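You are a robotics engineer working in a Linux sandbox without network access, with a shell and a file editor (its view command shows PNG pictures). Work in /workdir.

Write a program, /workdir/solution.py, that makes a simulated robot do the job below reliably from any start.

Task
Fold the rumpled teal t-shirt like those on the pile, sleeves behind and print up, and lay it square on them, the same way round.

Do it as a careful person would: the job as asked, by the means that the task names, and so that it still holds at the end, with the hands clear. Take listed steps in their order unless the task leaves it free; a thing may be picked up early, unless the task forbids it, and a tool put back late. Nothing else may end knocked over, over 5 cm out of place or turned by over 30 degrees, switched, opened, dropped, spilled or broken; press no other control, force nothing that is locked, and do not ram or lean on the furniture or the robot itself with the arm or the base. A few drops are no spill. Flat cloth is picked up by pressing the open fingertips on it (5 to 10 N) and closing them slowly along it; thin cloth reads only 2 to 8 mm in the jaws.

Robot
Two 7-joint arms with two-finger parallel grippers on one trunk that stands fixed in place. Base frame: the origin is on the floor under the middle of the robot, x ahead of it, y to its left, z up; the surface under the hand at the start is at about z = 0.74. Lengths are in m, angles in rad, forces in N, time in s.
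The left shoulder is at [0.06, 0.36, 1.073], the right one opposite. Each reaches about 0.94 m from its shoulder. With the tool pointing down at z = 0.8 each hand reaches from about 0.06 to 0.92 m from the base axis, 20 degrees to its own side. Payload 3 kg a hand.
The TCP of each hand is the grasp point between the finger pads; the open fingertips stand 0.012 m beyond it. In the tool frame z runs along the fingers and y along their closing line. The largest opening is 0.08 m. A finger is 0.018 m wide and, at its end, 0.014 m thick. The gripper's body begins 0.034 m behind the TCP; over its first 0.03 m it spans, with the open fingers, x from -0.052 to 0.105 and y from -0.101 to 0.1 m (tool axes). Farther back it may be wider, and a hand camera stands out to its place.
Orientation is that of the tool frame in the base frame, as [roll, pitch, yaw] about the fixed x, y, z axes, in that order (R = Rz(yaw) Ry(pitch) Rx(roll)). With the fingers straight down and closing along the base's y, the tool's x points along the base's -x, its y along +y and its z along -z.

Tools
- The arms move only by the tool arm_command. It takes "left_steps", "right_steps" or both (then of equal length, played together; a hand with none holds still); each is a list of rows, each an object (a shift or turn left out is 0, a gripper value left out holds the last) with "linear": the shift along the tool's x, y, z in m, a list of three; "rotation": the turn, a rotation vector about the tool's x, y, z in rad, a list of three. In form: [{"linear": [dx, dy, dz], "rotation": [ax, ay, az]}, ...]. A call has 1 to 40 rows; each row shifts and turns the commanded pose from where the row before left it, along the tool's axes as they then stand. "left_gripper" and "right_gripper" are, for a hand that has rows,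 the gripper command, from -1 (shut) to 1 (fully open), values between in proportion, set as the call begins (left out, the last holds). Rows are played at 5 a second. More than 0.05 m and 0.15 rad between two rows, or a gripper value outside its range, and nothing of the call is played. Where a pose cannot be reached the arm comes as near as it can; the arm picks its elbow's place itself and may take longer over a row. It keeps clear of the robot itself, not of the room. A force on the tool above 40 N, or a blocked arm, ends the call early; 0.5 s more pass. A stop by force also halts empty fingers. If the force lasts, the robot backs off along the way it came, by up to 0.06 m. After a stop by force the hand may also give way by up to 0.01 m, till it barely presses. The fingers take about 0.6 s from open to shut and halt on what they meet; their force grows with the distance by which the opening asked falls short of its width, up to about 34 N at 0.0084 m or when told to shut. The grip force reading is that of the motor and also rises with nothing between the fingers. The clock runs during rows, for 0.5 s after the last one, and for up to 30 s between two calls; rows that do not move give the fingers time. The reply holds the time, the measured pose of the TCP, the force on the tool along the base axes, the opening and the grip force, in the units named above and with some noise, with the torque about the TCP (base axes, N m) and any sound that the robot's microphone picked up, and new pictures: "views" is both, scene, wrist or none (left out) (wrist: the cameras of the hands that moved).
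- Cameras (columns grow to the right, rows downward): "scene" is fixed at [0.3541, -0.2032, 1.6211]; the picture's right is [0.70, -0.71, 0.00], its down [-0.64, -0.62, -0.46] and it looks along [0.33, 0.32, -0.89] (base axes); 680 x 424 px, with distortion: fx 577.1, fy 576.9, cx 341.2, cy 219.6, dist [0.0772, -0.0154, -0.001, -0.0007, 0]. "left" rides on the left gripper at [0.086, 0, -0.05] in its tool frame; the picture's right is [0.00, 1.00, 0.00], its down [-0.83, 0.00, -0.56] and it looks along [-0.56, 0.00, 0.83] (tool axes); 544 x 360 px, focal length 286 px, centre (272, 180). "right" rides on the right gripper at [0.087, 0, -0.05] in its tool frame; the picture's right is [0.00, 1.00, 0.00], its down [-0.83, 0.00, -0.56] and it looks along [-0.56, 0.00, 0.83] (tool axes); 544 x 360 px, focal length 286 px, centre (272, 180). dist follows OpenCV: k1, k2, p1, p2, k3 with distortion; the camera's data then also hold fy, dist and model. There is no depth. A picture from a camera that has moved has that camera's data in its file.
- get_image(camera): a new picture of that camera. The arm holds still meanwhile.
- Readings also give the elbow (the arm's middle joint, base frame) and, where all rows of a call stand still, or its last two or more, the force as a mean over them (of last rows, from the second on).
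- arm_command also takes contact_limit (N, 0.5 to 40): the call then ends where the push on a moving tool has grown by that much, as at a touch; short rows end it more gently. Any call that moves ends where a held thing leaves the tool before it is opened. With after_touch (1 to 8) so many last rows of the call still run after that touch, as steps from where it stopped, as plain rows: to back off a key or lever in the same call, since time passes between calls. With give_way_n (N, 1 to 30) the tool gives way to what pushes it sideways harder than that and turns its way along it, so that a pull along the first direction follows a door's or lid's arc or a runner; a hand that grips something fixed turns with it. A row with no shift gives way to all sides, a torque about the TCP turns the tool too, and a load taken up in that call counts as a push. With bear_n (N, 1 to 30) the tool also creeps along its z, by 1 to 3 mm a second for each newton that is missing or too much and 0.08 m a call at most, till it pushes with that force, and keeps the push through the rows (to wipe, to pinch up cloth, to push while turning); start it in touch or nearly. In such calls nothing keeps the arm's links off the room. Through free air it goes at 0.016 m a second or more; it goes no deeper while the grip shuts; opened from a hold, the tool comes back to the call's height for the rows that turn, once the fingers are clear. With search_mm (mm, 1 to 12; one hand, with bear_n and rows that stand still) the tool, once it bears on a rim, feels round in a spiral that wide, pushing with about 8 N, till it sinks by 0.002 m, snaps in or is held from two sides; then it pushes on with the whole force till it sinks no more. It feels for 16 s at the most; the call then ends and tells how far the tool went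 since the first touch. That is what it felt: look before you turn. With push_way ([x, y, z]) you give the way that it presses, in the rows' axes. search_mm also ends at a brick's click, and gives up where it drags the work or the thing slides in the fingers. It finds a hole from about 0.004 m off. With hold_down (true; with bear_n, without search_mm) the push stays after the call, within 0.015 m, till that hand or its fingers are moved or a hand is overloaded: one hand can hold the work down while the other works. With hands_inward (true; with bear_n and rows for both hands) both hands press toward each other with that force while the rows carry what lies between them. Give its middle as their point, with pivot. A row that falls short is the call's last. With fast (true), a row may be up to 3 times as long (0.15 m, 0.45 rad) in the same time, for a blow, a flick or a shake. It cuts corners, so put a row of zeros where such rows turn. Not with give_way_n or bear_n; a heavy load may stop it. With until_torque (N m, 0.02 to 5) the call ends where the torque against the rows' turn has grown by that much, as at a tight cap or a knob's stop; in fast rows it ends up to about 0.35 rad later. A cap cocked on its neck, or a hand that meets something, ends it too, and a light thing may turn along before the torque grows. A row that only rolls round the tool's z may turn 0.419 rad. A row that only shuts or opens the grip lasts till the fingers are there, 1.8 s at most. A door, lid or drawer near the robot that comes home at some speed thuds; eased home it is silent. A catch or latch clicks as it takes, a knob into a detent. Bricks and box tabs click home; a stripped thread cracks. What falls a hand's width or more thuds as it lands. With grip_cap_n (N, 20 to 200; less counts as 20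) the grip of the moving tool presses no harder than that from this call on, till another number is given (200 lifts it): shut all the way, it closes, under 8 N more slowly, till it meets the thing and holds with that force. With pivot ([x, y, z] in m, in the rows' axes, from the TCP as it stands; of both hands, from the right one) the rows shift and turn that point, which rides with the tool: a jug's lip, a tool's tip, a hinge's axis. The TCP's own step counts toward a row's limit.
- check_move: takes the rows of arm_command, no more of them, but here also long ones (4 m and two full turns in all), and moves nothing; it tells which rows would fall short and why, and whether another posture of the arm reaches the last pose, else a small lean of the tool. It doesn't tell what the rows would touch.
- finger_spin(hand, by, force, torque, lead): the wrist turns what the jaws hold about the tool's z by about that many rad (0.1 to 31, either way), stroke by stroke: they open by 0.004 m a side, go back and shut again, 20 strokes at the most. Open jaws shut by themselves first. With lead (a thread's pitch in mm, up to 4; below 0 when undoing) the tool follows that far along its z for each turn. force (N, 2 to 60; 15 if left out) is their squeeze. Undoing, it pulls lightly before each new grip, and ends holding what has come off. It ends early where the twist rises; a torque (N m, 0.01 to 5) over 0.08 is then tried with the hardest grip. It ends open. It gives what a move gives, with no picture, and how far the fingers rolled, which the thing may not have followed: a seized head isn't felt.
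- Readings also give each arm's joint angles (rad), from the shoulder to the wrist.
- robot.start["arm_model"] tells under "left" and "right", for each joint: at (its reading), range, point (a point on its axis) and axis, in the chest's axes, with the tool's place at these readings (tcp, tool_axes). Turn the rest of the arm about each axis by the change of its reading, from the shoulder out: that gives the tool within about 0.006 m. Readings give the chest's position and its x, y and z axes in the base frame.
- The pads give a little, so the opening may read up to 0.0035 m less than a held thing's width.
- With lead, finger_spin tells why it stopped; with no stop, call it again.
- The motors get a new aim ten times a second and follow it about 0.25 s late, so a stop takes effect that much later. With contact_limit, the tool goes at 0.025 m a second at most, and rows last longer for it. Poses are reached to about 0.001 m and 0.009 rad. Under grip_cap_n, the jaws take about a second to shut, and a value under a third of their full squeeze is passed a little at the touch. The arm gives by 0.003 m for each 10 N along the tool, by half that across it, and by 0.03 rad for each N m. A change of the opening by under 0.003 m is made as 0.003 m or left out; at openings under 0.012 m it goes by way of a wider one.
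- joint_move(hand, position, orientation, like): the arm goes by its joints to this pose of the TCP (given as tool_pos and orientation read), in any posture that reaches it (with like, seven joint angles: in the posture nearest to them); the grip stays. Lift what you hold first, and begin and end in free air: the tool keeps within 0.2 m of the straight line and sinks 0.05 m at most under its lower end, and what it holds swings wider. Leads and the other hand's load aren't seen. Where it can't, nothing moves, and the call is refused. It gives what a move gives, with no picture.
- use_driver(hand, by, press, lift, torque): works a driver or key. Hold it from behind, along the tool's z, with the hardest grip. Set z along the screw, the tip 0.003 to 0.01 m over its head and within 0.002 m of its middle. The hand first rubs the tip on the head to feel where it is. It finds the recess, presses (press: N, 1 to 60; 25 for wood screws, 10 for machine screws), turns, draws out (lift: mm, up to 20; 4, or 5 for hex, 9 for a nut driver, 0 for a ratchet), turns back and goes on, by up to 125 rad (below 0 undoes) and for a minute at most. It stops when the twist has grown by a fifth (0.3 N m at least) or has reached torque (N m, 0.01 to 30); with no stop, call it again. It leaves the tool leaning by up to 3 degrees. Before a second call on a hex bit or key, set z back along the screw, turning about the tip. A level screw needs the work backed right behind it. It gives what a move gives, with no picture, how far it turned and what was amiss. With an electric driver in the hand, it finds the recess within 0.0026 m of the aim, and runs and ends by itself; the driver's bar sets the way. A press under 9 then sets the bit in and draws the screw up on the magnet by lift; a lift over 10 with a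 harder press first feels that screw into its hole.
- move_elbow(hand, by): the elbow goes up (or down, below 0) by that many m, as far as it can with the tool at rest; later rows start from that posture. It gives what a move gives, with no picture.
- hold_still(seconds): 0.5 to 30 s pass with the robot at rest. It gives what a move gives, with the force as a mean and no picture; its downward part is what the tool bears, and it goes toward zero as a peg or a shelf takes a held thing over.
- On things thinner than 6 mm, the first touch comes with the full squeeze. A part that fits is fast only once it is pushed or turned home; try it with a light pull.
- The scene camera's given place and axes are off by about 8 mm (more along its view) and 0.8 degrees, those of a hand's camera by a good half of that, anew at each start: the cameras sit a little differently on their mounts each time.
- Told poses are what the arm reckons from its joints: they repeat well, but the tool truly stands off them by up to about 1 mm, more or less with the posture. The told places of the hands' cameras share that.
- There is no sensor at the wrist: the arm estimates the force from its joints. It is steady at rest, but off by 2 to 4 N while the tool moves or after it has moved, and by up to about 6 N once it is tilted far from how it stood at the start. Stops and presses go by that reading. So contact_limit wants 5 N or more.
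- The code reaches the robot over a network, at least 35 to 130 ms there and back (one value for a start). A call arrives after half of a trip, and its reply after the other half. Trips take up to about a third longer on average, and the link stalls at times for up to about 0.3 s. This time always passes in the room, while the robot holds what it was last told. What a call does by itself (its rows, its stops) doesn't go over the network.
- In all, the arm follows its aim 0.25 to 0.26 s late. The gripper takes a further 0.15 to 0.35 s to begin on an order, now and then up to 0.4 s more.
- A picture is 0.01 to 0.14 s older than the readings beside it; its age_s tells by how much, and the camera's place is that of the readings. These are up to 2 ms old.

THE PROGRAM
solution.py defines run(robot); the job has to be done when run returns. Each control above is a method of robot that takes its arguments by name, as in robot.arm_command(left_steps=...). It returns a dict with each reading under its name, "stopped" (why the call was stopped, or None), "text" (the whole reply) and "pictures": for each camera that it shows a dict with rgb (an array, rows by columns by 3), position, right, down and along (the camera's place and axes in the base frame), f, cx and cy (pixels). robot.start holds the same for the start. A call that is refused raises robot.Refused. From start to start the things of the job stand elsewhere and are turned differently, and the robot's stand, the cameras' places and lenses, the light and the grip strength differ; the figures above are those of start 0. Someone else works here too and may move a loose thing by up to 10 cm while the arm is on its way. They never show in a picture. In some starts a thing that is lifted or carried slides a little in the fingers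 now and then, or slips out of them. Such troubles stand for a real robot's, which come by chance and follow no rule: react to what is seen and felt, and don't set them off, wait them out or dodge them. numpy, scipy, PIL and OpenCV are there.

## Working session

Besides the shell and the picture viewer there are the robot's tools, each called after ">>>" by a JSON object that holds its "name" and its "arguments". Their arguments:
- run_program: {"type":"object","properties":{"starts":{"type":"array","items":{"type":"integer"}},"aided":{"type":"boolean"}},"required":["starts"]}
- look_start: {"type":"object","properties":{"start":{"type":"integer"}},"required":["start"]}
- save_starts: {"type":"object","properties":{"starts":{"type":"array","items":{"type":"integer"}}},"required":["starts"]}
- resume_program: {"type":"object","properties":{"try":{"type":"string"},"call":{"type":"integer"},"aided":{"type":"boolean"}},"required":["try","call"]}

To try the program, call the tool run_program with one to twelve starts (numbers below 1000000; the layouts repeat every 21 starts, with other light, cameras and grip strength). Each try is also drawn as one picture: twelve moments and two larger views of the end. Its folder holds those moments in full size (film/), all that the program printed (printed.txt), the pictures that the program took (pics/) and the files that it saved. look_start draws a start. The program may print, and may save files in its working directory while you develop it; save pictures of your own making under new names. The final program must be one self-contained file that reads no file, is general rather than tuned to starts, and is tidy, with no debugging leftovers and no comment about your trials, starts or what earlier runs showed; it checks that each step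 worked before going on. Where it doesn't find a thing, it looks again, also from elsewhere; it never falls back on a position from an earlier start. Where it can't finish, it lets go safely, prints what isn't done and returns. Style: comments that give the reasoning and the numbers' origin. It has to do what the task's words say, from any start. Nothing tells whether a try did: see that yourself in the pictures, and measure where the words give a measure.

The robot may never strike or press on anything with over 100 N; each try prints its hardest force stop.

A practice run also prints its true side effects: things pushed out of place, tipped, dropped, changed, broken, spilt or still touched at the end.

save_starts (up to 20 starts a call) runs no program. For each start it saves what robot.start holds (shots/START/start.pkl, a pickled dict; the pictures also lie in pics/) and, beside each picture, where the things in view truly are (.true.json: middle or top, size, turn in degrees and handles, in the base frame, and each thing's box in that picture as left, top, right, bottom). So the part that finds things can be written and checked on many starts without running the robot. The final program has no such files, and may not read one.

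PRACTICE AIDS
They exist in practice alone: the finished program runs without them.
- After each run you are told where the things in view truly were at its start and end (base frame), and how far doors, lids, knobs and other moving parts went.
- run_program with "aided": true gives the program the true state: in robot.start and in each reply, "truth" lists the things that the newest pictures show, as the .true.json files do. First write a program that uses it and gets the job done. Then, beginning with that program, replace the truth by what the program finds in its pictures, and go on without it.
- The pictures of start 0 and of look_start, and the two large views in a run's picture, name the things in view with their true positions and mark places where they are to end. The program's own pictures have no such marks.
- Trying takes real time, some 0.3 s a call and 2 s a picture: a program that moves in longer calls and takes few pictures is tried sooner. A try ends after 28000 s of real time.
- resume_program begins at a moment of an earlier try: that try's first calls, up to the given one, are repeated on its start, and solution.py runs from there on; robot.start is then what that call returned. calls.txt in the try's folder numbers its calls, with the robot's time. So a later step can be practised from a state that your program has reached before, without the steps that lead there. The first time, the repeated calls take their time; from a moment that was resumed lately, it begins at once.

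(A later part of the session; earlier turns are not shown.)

View /workdir/m.png

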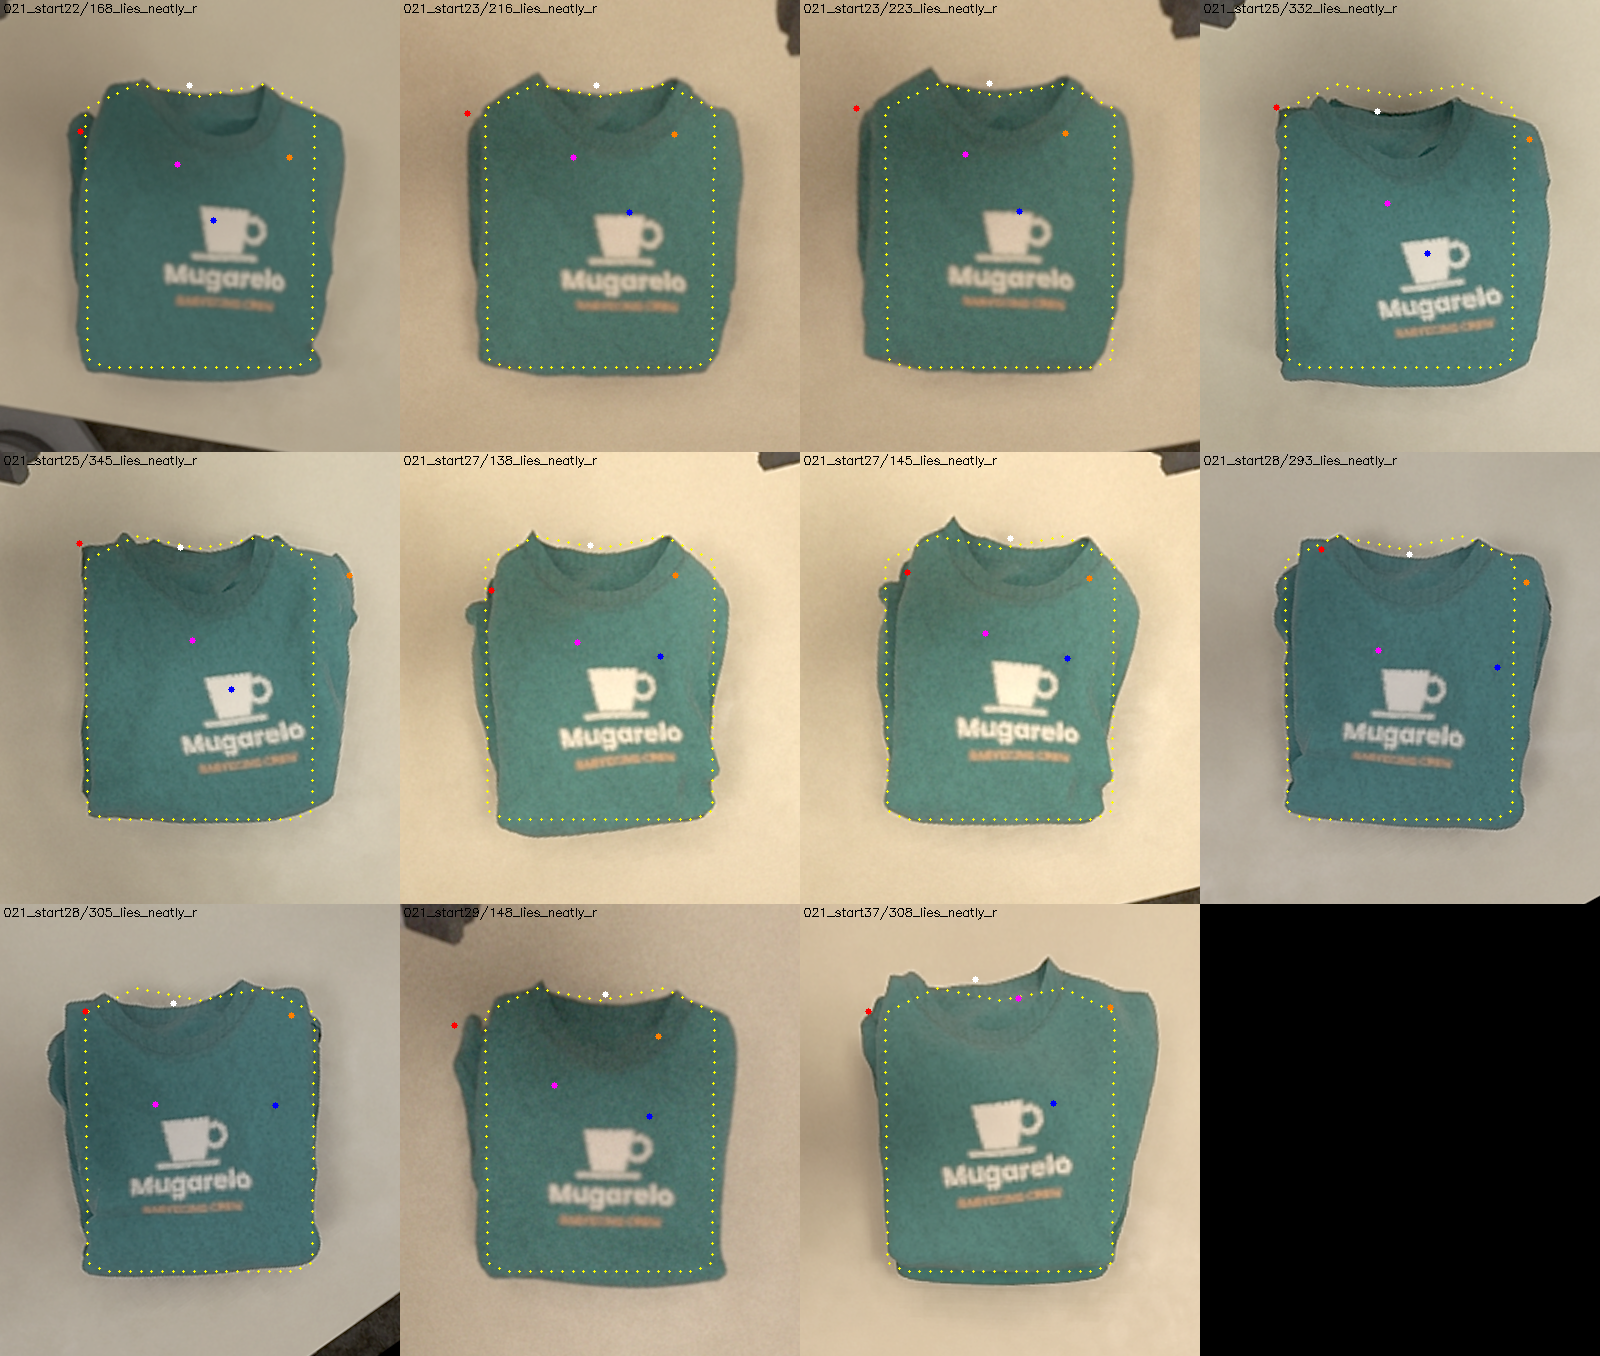

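```bash
cd /workdir; python3 seq.py 021 0.8 '*heap_l,*shaken_l,*turned_l,*tucked_l,*strip_l,*packet_l' 21 24 26 30 34; for s in 21 24 26 30 34; do echo "== $s"; grep -h "^fit\|^near\|^sleeve\|SETBACK\|STAGE" runs/021_start$s/log.txt | tr '\n' '|' | sed 's/STAGE />/g'; echo; done
```

```text
== 21
>shaken|fit shaken 1 0.0064 False 0.0757|sleeve [0.385 0.15 ]|>turned|fit turned -1 0.0021 False 0.1177|>turned|fit turned -1 0.005 True 0.1141|>tucked|fit tucked -1 0.004 False 0.0965|near 0.0096 0.1256 0.2812 0.2027 0.262 -0.2961|>turned|fit turned -1 0.0055 True 0.1074|>shaken|fit shaken 1 0.0058 False 0.0481|>shaken|fit shaken -1 0.005 False 0.0941|>shaken|fit shaken -1 0.0068 True 0.0861|>shaken|fit shaken 1 0.0074 False 0.09|>shaken|fit shaken -1 0.0031 False 0.0833|>turned|fit turned -1 0.0073 False 0.0867|>shaken|
== 24
>shaken|fit shaken 1 0.0065 False 0.0844|sleeve [0.375 0.173]|>turned|fit turned -1 0.0042 False 0.1165|SETBACK turned the cloth slipped from the right hand|>heap|SETBACK heap the fingers missed the cloth|>heap|>shaken|fit shaken -1 0.0047 False 0.0784|>shaken|fit shaken 1 0.0051 False 0.0785|>shaken|fit shaken -1 0.0027 False 0.0933|>turned|fit turned -1 0.0028 True 0.1136|>tucked|fit tucked -1 0.003 False 0.1077|near 0.0036 0.092 0.3002 0.2533 0.2722 -0.0623|>turned|fit turned -1 0.0038 True 0.1094|>tucked|fit tucked -1 0.0041 False 0.103|near 0.0068 0.0894 0.2827 0.2403 0.2531 -0.0557|>shaken|fit shaken 1 0.0064 False 0.0792|sleeve [0.383 0.148]|>turned|fit turned -1 0.0054 True 0.1144|>tucked|fit tucked -1 0.0045 False 0.0928|near 0.01 0.0715 0.2511 0.2415 0.2167 -0.0472|>turned|
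== 26
SETBACK heap the fingers missed the shirt's trailing end|>heap|SETBACK heap the fingers missed the cloth|>heap|>shaken|fit shaken 1 0.0051 True 0.0819|>shaken|fit shaken 1 0.0019 True 0.0844|>shaken|fit shaken 1 0.0051 False 0.0736|sleeve [0.366 0.186]|>turned|fit turned -1 0.0048 True 0.1166|>tucked|fit tucked 1 0.0081 False 0.0681|>shaken|fit shaken 1 0.0069 True 0.0727|SETBACK shaken the fingers missed the cloth|>shaken|fit shaken 1 0.0068 True 0.0737|>shaken|fit shaken -1 0.0056 False 0.0907|>shaken|fit shaken -1 0.0053 False 0.0872|>shaken|
== 30
>shaken|fit shaken -1 0.0093 False 0.0475|>shaken|fit shaken 1 0.0066 False 0.0813|sleeve [0.376 0.168]|>turned|fit turned 1 0.0057 True 0.1179|sleeve [0.389 0.143]|SETBACK turned the cloth is out of reach|>turned|fit turned 1 0.0057 True 0.1179|sleeve [0.389 0.143]|SETBACK turned the cloth is out of reach|>turned|fit turned 1 0.0058 True 0.118|sleeve [0.388 0.143]|SETBACK turned the cloth is out of reach|>heap|>shaken|fit shaken 1 0.0067 False 0.1148|SETBACK shaken the fingers missed the cloth|>shaken|fit shaken 1 0.007 False 0.1153|>shaken|fit shaken -1 0.0036 False 0.0877|>turned|fit turned -1 0.004 False 0.1043|>turned|fit turned -1 0.0042 True 0.1125|>tucked|fit tucked -1 0.0053 False 0.0962|near 0.008 0.1043 0.2705 0.2047 0.2645 -0.2012|>turned|fit turned 1 0.0055 True 0.104|>shaken|fit shaken 1 0.0044 True 0.0799|>shaken|
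== 34
>shaken|fit shaken 1 0.0074 False 0.075|sleeve [0.372 0.172]|>turned|fit turned -1 0.0027 False 0.1223|>turned|fit turned -1 0.004 True 0.1079|>tucked|fit tucked -1 0.0038 False 0.0943|near 0.0063 0.0882 0.2713 0.2214 0.235 -0.2253|>turned|fit turned -1 0.0045 True 0.1023|>shaken|fit shaken -1 0.0051 False 0.0664|>shaken|fit shaken -1 0.0048 False 0.0975|>shaken|fit shaken -1 0.0049 True 0.0898|>shaken|fit shaken -1 0.0055 False 0.0887|>shaken|fit shaken 1 0.0079 False 0.0668|>shaken|
```

View /workdir/m.png

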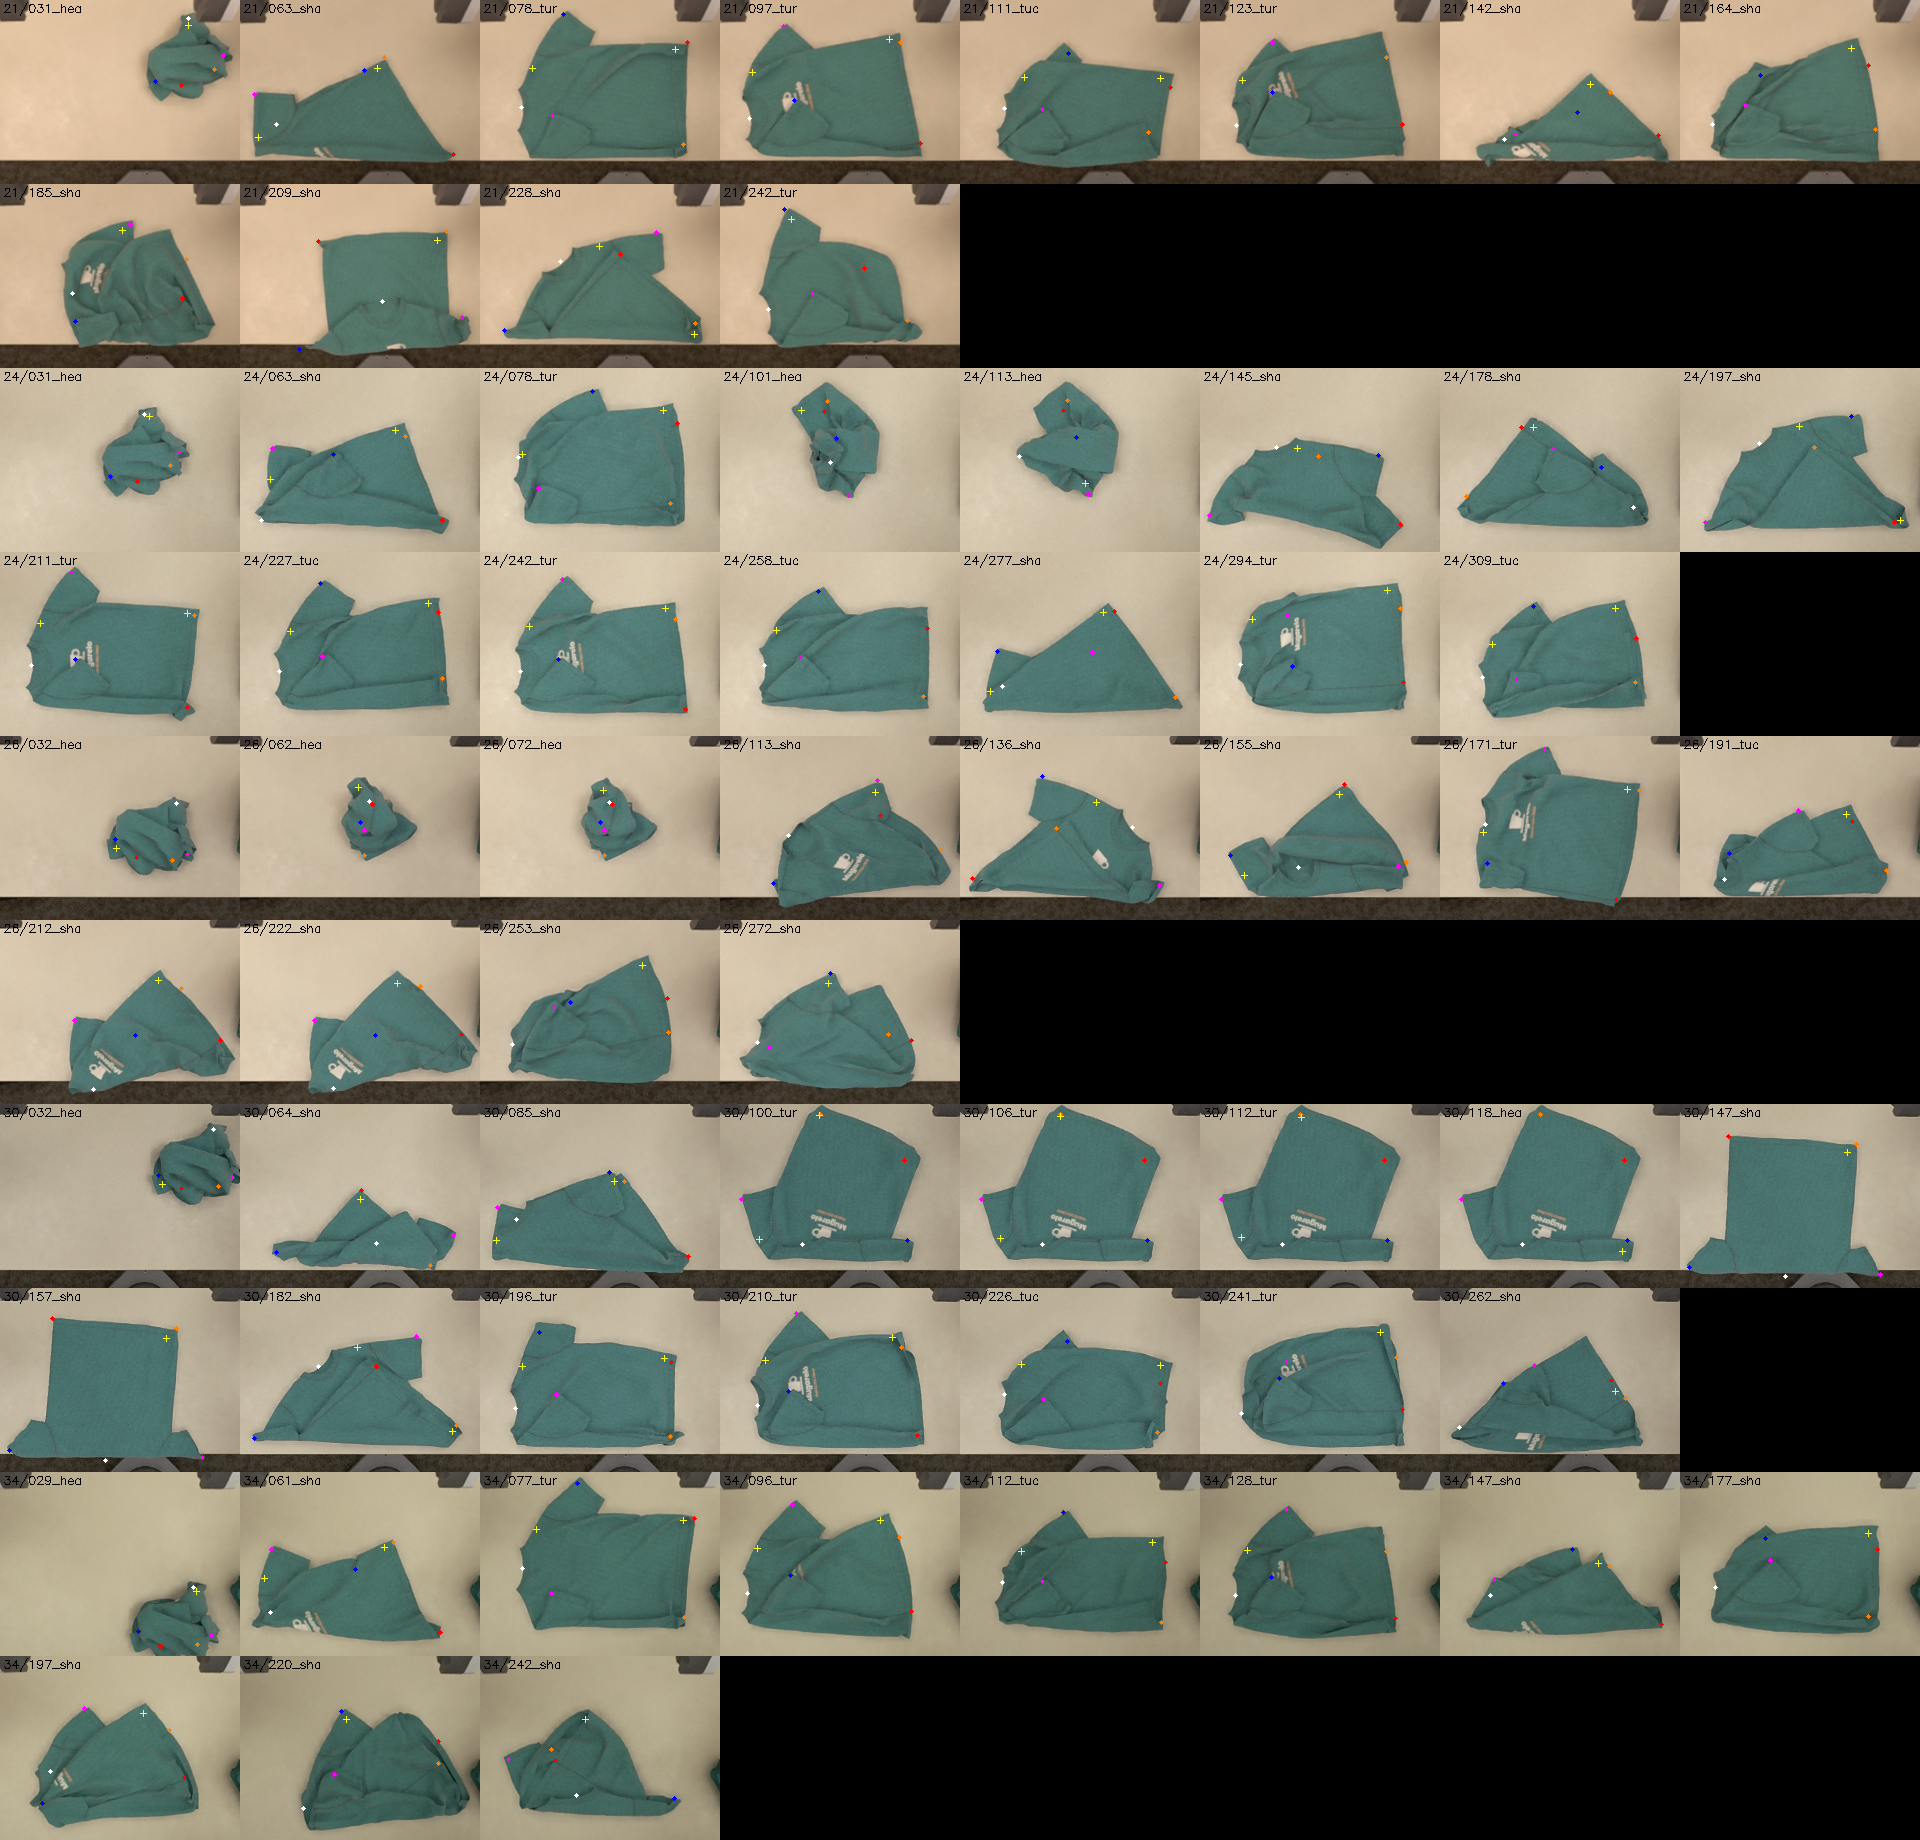

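```bash
cd /workdir; python3 seq.py 021 0.8 '*heap_l,*shaken_l,*turned_l,*tucked_l,*strip_l,*packet_l' 22 23 25 27 28 29 37; for s in 22 23 25 27 28 29 37; do echo "== $s"; grep -h "^fit\|^near\|^sleeve\|SETBACK\|STAGE\|^strip\|^packet" runs/021_start$s/log.txt | tr '\n' '|' | sed 's/STAGE />/g'; echo; done
```

```text
== 22
>shaken|fit shaken 1 0.0025 True 0.1009|>shaken|fit shaken 1 0.0066 False 0.1075|sleeve [0.361 0.194]|>turned|fit turned -1 0.0049 True 0.1087|>tucked|fit tucked -1 0.0027 False 0.1001|near 0.0069 0.0931 0.2856 0.2019 0.2895 -0.0921|>strip|strip [0.443 0.184] 0.8752|>packet|packet [0.214 0.182] 0.9041|>stacked|>heap|>shaken|fit shaken 1 0.0057 False 0.0625|>shaken|fit shaken -1 0.0066 True 0.1086|>shaken|
== 23
>shaken|fit shaken 1 0.0068 False 0.0705|SETBACK shaken the fingers missed the shirt's trailing end|>heap|>shaken|fit shaken -1 0.0067 False 0.0744|>shaken|fit shaken -1 0.0024 False 0.0903|>turned|fit turned -1 0.0049 True 0.1099|>tucked|fit tucked -1 0.0029 False 0.0977|near 0.0034 0.0807 0.2853 0.2051 0.2999 -0.0568|>strip|strip [0.439 0.191] 0.8755|>packet|packet [0.212 0.2  ] 0.8856|>stacked|>done|
== 25
>heap|>shaken|fit shaken -1 0.0065 False 0.0674|>shaken|fit shaken -1 0.0055 False 0.1002|>shaken|fit shaken -1 0.0061 True 0.0839|>shaken|fit shaken -1 0.0049 False 0.097|>shaken|fit shaken -1 0.0063 False 0.0802|>shaken|fit shaken 1 0.0055 True 0.0879|>shaken|fit shaken 1 0.0018 True 0.0866|>shaken|fit shaken 1 0.0063 False 0.0791|sleeve [0.363 0.184]|>turned|fit turned -1 0.0023 True 0.1272|>tucked|fit tucked -1 0.0034 False 0.1043|near 0.0022 0.0991 0.2743 0.2376 0.2743 -0.0494|>turned|fit turned -1 0.0044 True 0.1146|>tucked|fit tucked -1 0.0036 False 0.1013|near 0.0031 0.0806 0.2855 0.2257 0.2791 -0.0578|>strip|strip [0.426 0.192]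 0.9076|>packet|packet [0.216 0.204] 0.8811|>stacked|>done|
== 27
>shaken|fit shaken -1 0.0016 False 0.093|>turned|fit turned -1 0.0034 True 0.1134|>tucked|fit tucked -1 0.0029 False 0.1041|near 0.004 0.0756 0.2965 0.2369 0.2915 0.0036|>strip|strip [0.434 0.179] 0.8923|>packet|packet [0.21  0.186] 0.9104|>stacked|>done|
== 28
>shaken|fit shaken 1 0.0054 False 0.0715|sleeve [0.389 0.133]|>turned|fit turned -1 0.0019 False 0.1196|SETBACK turned the fingers missed the cloth|>turned|fit turned -1 0.0025 False 0.1192|>turned|fit turned -1 0.0034 True 0.1198|>tucked|fit tucked -1 0.0045 False 0.101|near 0.0096 0.0756 0.2718 0.2563 0.2511 -0.0252|>turned|fit turned 1 0.0067 True 0.1022|>shaken|fit shaken 1 0.0071 False 0.0816|>shaken|fit shaken -1 0.0049 True 0.0826|>shaken|fit shaken -1 0.0064 False 0.1016|>shaken|fit shaken -1 0.0023 True 0.0922|>tucked|fit tucked -1 0.003 False 0.1017|near 0.0026 0.0926 0.3034 0.2178 0.2996 -0.0198|>strip|strip [0.433 0.18 ] 0.8854|>packet|packet [0.219 0.175] 0.9038|>stacked|>done|
== 29
>heap|>shaken|fit shaken -1 0.0025 False 0.1024|>turned|fit turned -1 0.0026 True 0.1195|>tucked|fit tucked -1 0.0029 False 0.1058|near 0.0059 0.0941 0.3077 0.2202 0.2921 -0.1168|>strip|strip [0.454 0.184] 0.8919|>packet|packet [0.221 0.188] 0.8973|>stacked|>heap|>shaken|fit shaken -1 0.0062 False 0.0716|>shaken|fit shaken 1 0.0023 True 0.0959|>shaken|fit shaken -1 0.0106 False 0.0654|>shaken|fit shaken -1 0.0037 True 0.0904|>tucked|fit tucked -1 0.0031 False 0.1028|near 0.0045 0.0696 0.295 0.228 0.2722 -0.0671|>turned|fit turned -1 0.0033 True 0.1179|>tucked|fit tucked -1 0.0045 False 0.1008|near 0.0097 0.1061 0.2801 0.2374 0.2276 -0.2077|>turned|
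== 37
SETBACK heap the fingers missed the shirt's trailing end|>heap|>shaken|fit shaken 1 0.0044 False 0.079|>shaken|fit shaken 1 0.0064 False 0.0764|sleeve [0.376 0.162]|SETBACK shaken the fingers missed the cloth|>shaken|fit shaken 1 0.0063 False 0.0781|sleeve [0.382 0.154]|SETBACK shaken the cloth slipped from the right hand|>heap|SETBACK heap the fingers missed the cloth|>heap|>shaken|fit shaken -1 0.0065 False 0.0713|>shaken|fit shaken 1 0.0066 False 0.0998|>shaken|fit shaken -1 0.0042 False 0.0925|>turned|fit turned -1 0.0034 True 0.1022|>tucked|fit tucked -1 0.0026 False 0.1016|near 0.0056 0.0791 0.3017 0.1908 0.3185 -0.0732|>strip|strip [0.441 0.178] 0.9129|>packet|packet [0.217 0.189] 0.8801|>stacked|>heap|
```

View /workdir/m.png

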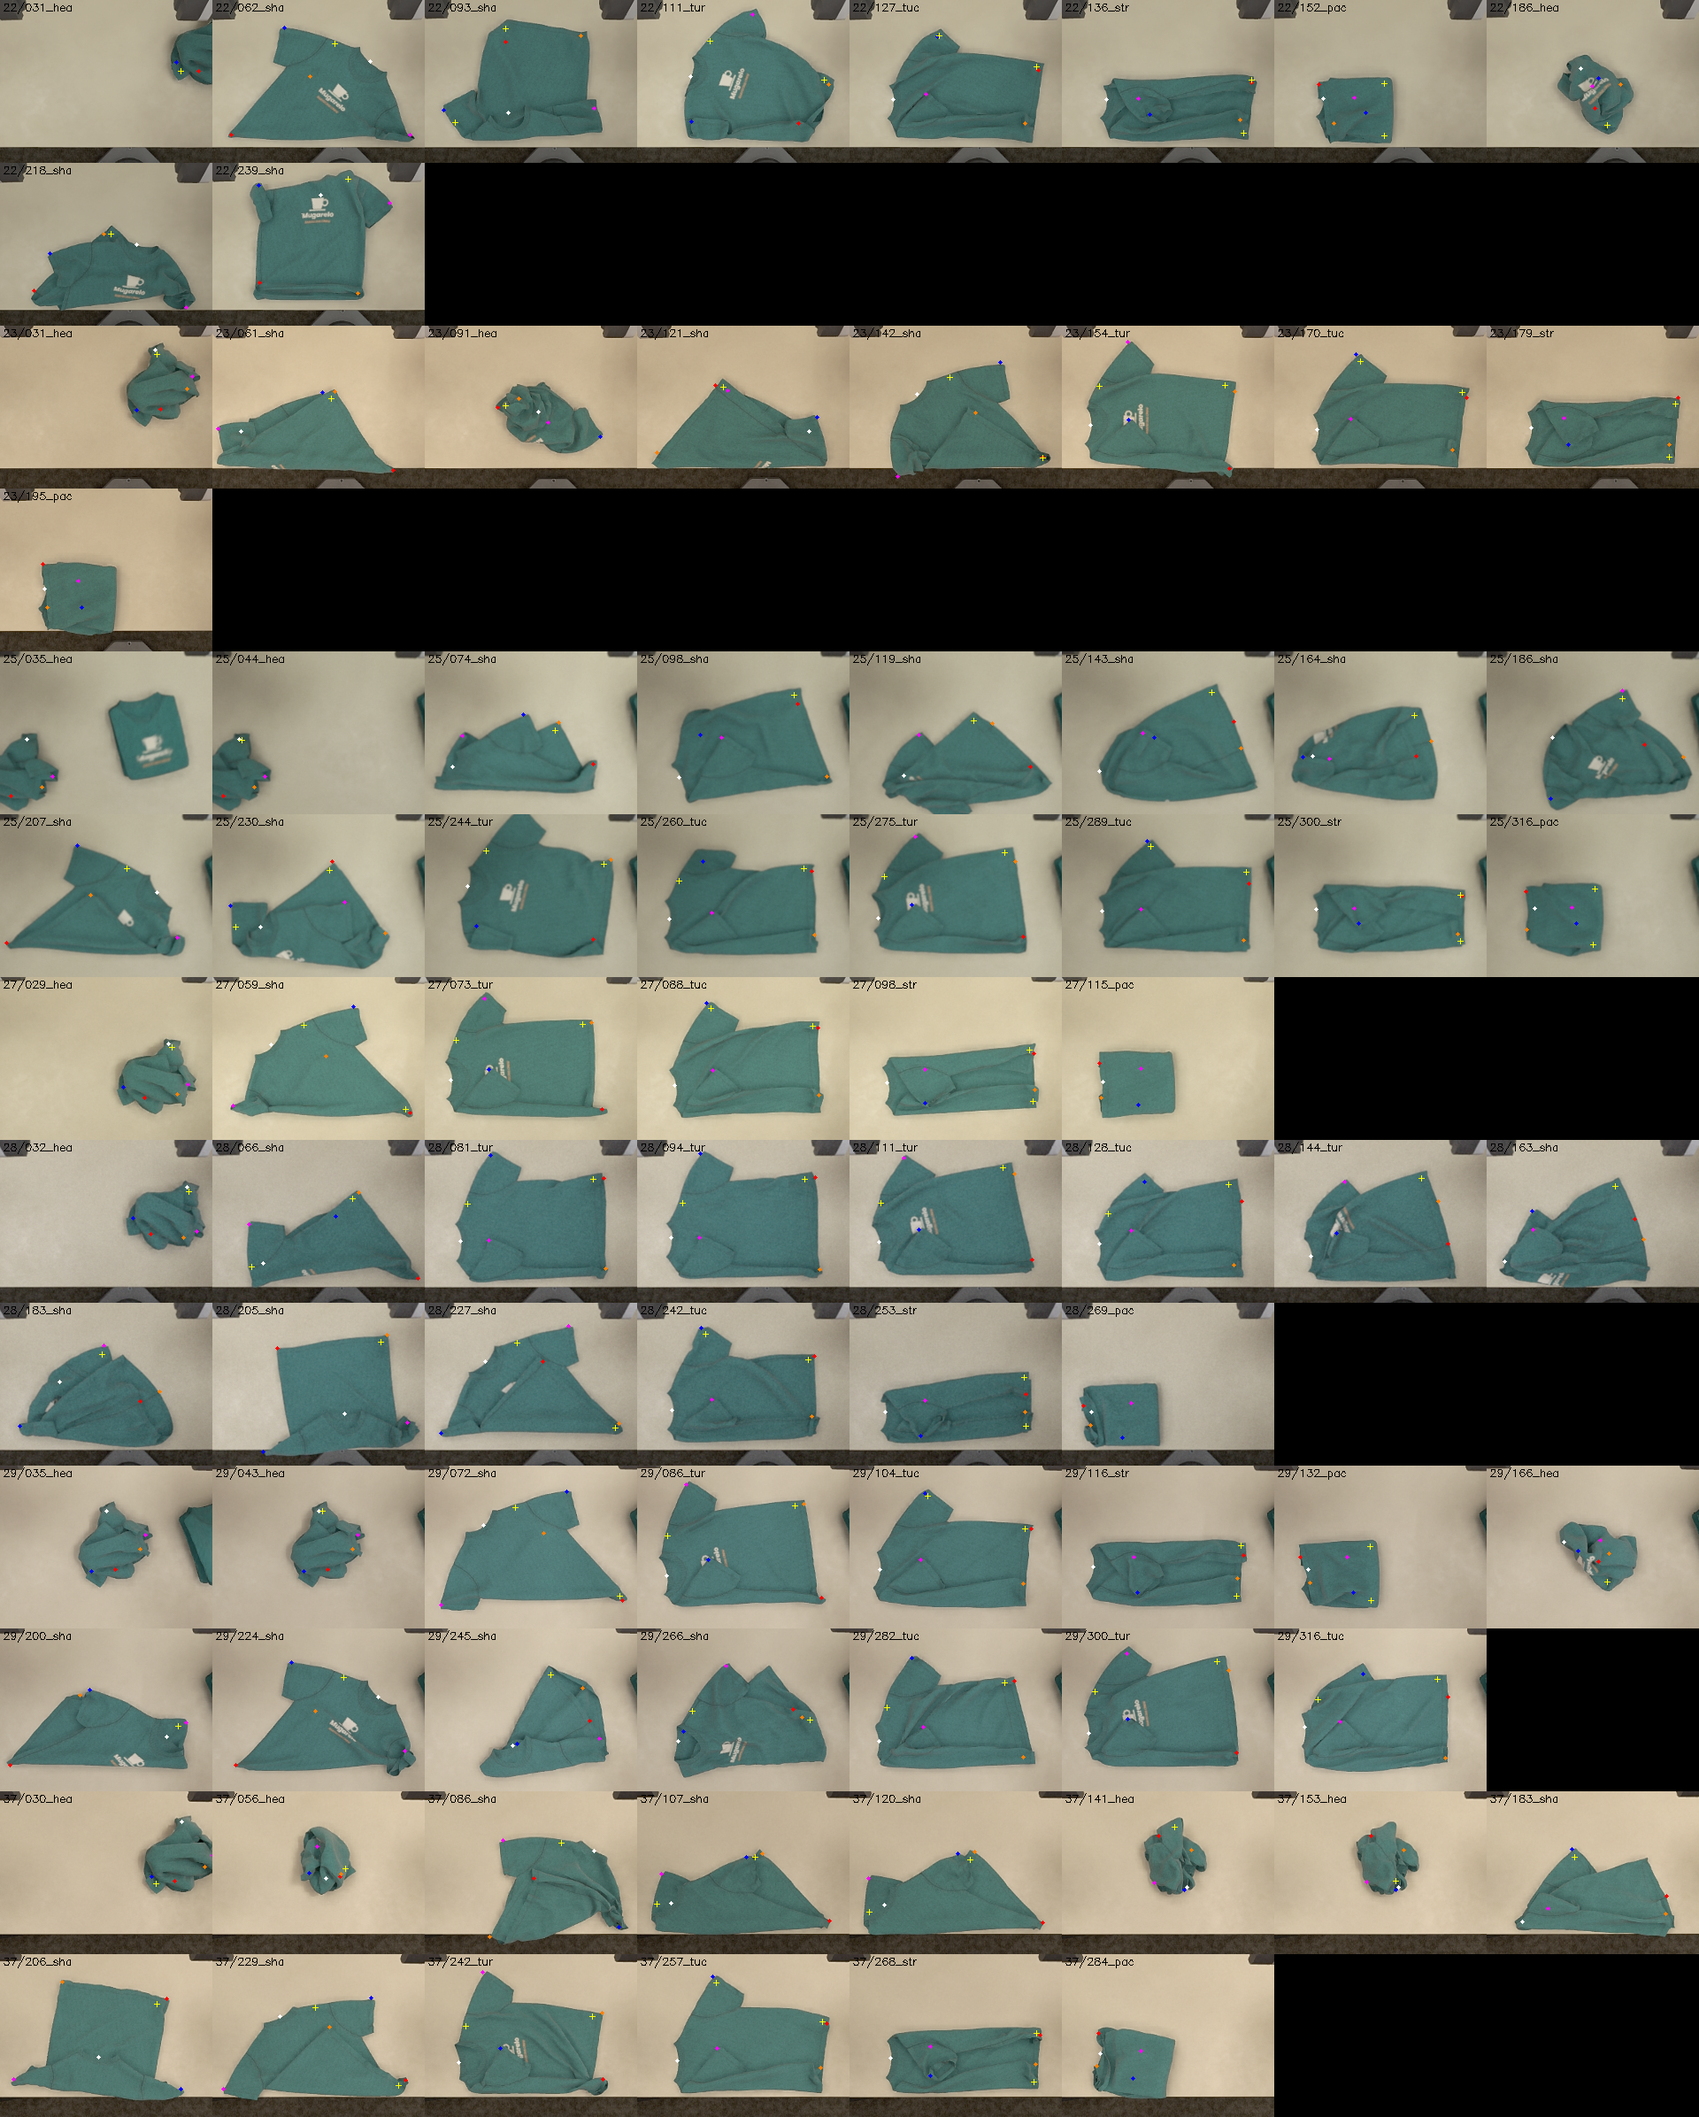

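```bash
cd /workdir; grep -n "" runs/021_start21/log.txt | sed -n '/fit shaken 1 0.0064/,/near /p' | cut -c1-230 | head -90
```

```text
54:fit shaken 1 0.0064 False 0.0757
55:sleeve [0.385 0.15 ]
56:64 t=137.7 turn_over/pinch L [0.491 0.394 0.756] w29.6 g0 fz10 R [0.66  0.096 0.756] w30.3 g0 fz6  r20
57:65 t=139.5 pinch/set_jaws L [0.492 0.394 0.756] w12.2 g2 fz12 R [0.66  0.096 0.756] w12.2 g1 fz6  r22
58:66 t=145.4 pinch/set_jaws L [0.492 0.394 0.756] w4.8 g9 fz12 R [0.66  0.097 0.756] w2.0 g44 fz6  r74
59:67 t=147.5 pinch/set_jaws L [0.492 0.394 0.756] w7.1 g0 fz11  r32
60:68 t=148.9 pinch/set_jaws L [0.491 0.394 0.756] w3.4 g41 fz12  r23
61:   pose [-1.393  0.004 -0.002] [ 0.51  -0.002  0.003]
62:69 t=152.9 lay/carry L [0.89  0.309 1.173] w3.4 g41 fz1 R [ 0.888 -0.028  1.175] w2.0 g44 fz-0  r56
63:70 t=154.1 lay/stretch L [0.89  0.319 1.174] w3.4 g41 fz1 R [ 0.889 -0.038  1.174] w2.0 g44 fz-1  r11
64:span 0.3389 0.3572 2.45
65:71 t=154.8 lay/stretch L [0.89  0.323 1.174] w3.4 g40 fz1 R [ 0.888 -0.04   1.174] w2.0 g44 fz-0  r8
66:span+ 0.3631 2.75
67:   truth [[0.9, -0.07, 0.87], [0.9, -0.05, 1.16], [0.93, 0.28, 1.09], [0.88, 0.24, 0.79], [0.91, 0.34, 1.03]]
68:73 t=159.6 lay/carry L [0.463 0.323 0.765] w3.4 g40 fz2 R [ 0.463 -0.042  0.765] w2.0 g44 fz0  r58
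69:74 t=161.2 release/set_jaws L [0.463 0.323 0.765] w30.3 g0 fz2 R [ 0.463 -0.042  0.764] w29.9 g0 fz0  r16
70:75 t=162.2 turn_over/release L [0.463 0.323 0.834] w30.3 g0 fz0 R [ 0.464 -0.042  0.834] w29.9 g0 fz0  r8
71:STAGE turned
72:76 t=166.2 step/look L [0.601 0.141 1.193] w79.9 g0 fz-0 R [ 0.661 -0.428  1.072] w79.9 g0 fz-1  r8
73:fit turned -1 0.0021 False 0.1177
74:79 t=172.2 turn_over/pinch L [0.662 0.307 0.755] w29.6 g0 fz8 R [ 0.71  -0.049  0.756] w30.3 g0 fz6  r13
75:80 t=173.9 pinch/set_jaws L [0.662 0.307 0.755] w11.6 g0 fz6 R [ 0.71  -0.048  0.757] w11.2 g3 fz6  r18
76:81 t=179.7 pinch/set_jaws L [0.662 0.308 0.755] w3.1 g7 fz5 R [ 0.711 -0.049  0.757] w2.4 g10 fz7  r44
77:82 t=182.3 pinch/set_jaws L [0.662 0.307 0.755] w6.5 g0 fz6 R [ 0.71  -0.049  0.757] w5.8 g0 fz6  r26
78:83 t=183.7 pinch/set_jaws L [0.662 0.307 0.755] w2.4 g43 fz6 R [ 0.71  -0.049  0.757] w2.0 g44 fz6  r15
79:   pose [-1.946  0.003 -0.004] [0.117 0.004 0.006]
80:84 t=186.9 lay/carry L [0.855 0.318 1.129] w2.4 g43 fz0 R [ 0.856 -0.037  1.131] w2.0 g44 fz1  r41
81:85 t=188.1 lay/stretch L [0.855 0.329 1.129] w2.4 g43 fz0 R [ 0.856 -0.049  1.131] w2.0 g44 fz0  r8
82:span 0.3595 0.3779 0.4
83:86 t=188.9 lay/stretch L [0.855 0.333 1.129] w2.4 g43 fz-0 R [ 0.856 -0.051  1.131] w2.0 g44 fz0  r6
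84:span+ 0.3844 0.65
85:87 t=189.8 lay/stretch L [0.855 0.336 1.129] w2.4 g44 fz-0 R [ 0.856 -0.055  1.131] w2.0 g44 fz0  r6
86:span+ 0.3916 0.95
87:88 t=190.6 lay/stretch L [0.854 0.339 1.129] w2.4 g44 fz0 R [ 0.856 -0.058  1.131] w2.0 g44 fz-1  r6
88:span+ 0.397 1.6
89:89 t=191.4 lay/stretch L [0.855 0.343 1.129] w2.4 g44 fz0 R [ 0.856 -0.061  1.13 ] w2.0 g44 fz-0  r5
90:span+ 0.4042 2.5
91:   truth [[0.87, -0.07, 1.11], [0.85, -0.01, 0.84], [0.82, 0.29, 0.79], [0.89, 0.25, 1.0], [0.85, 0.37, 1.03]]
92:91 t=196.1 lay/carry L [0.465 0.342 0.764] w2.0 g43 fz1 R [ 0.465 -0.063  0.763] w2.0 g44 fz-0  r44
93:92 t=197.5 release/set_jaws L [0.464 0.342 0.764] w30.3 g0 fz1 R [ 0.464 -0.063  0.763] w29.9 g0 fz-0  r15
94:93 t=198.5 turn_over/release L [0.465 0.342 0.834] w30.3 g0 fz1 R [ 0.465 -0.063  0.832] w29.9 g0 fz-1  r8
95:STAGE turned
96:94 t=202.8 step/look L [0.601 0.139 1.192] w79.6 g0 fz-0 R [ 0.661 -0.425  1.075] w79.6 g0 fz-0  r8
97:95 t=204.2 joint_move left [0.39 0.3  0.   1.13 0.   2.   0.48] [0.251 0.431 0.112 1.129 0.119 2.007 0.387] [ 0. -0. -0.] None
98:fit turned -1 0.005 True 0.1141
99:98 t=209.8 turn_over/pinch L [0.652 0.36  0.755] w29.9 g0 fz6 R [0.732 0.017 0.755] w29.9 g0 fz4  r12
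100:99 t=211.8 pinch/set_jaws L [0.652 0.36  0.755] w11.6 g1 fz6 R [0.732 0.018 0.755] w12.6 g1 fz4  r18
101:100 t=213.2 pinch/set_jaws L [0.652 0.36  0.755] w2.4 g44 fz6 R [0.732 0.018 0.755] w3.1 g44 fz4  r12
102:   pose [-1.779  0.001  0.003] [ 0.231 -0.003  0.003]
103:101 t=216.3 lay/carry L [0.85  0.276 1.131] w2.4 g44 fz1 R [ 0.812 -0.074  1.13 ] w3.1 g44 fz-0  r32
104:102 t=217.7 lay/stretch L [0.852 0.289 1.131] w2.4 g44 fz2 R [ 0.81  -0.086  1.129] w3.1 g44 fz-0  r10
105:span 0.351 0.3782 5.6269
106:   truth [[0.79, -0.09, 0.87], [0.8, -0.1, 1.1], [0.88, 0.2, 1.02], [0.77, 0.2, 0.81], [0.86, 0.3, 1.01]]
107:104 t=222.2 lay/carry L [0.464 0.328 0.765] w2.4 g44 fz1 R [ 0.425 -0.049  0.765] w3.1 g44 fz-0  r42
108:105 t=224.7 fold/carry L [0.464 0.328 0.764] w2.4 g44 fz2 R [ 0.502 -0.049  0.764] w3.1 g44 fz-1  r28
109:106 t=226.6 release/set_jaws L [0.463 0.329 0.763] w30.3 g0 fz1 R [ 0.502 -0.051  0.763] w30.3 g0 fz-2  r20
110:107 t=227.6 turn_over/release L [0.464 0.329 0.833] w30.3 g0 fz-0 R [ 0.502 -0.051  0.832] w30.3 g0 fz-2  r6
111:STAGE tucked
112:108 t=231.8 step/look L [0.601 0.139 1.193] w79.9 g0 fz-0 R [ 0.661 -0.426  1.074] w79.9 g0 fz-2  r5
113:109 t=233.2 joint_move left [0.39 0.3  0.   1.13 0.   2.   0.45] [0.316 0.426 0.021 1.127 0.143 2.011 0.365] [ 0. -0.  0.] None
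114:fit tucked -1 0.004 False 0.0965
115:near 0.0096 0.1256 0.2812 0.2027 0.262 -0.2961
```

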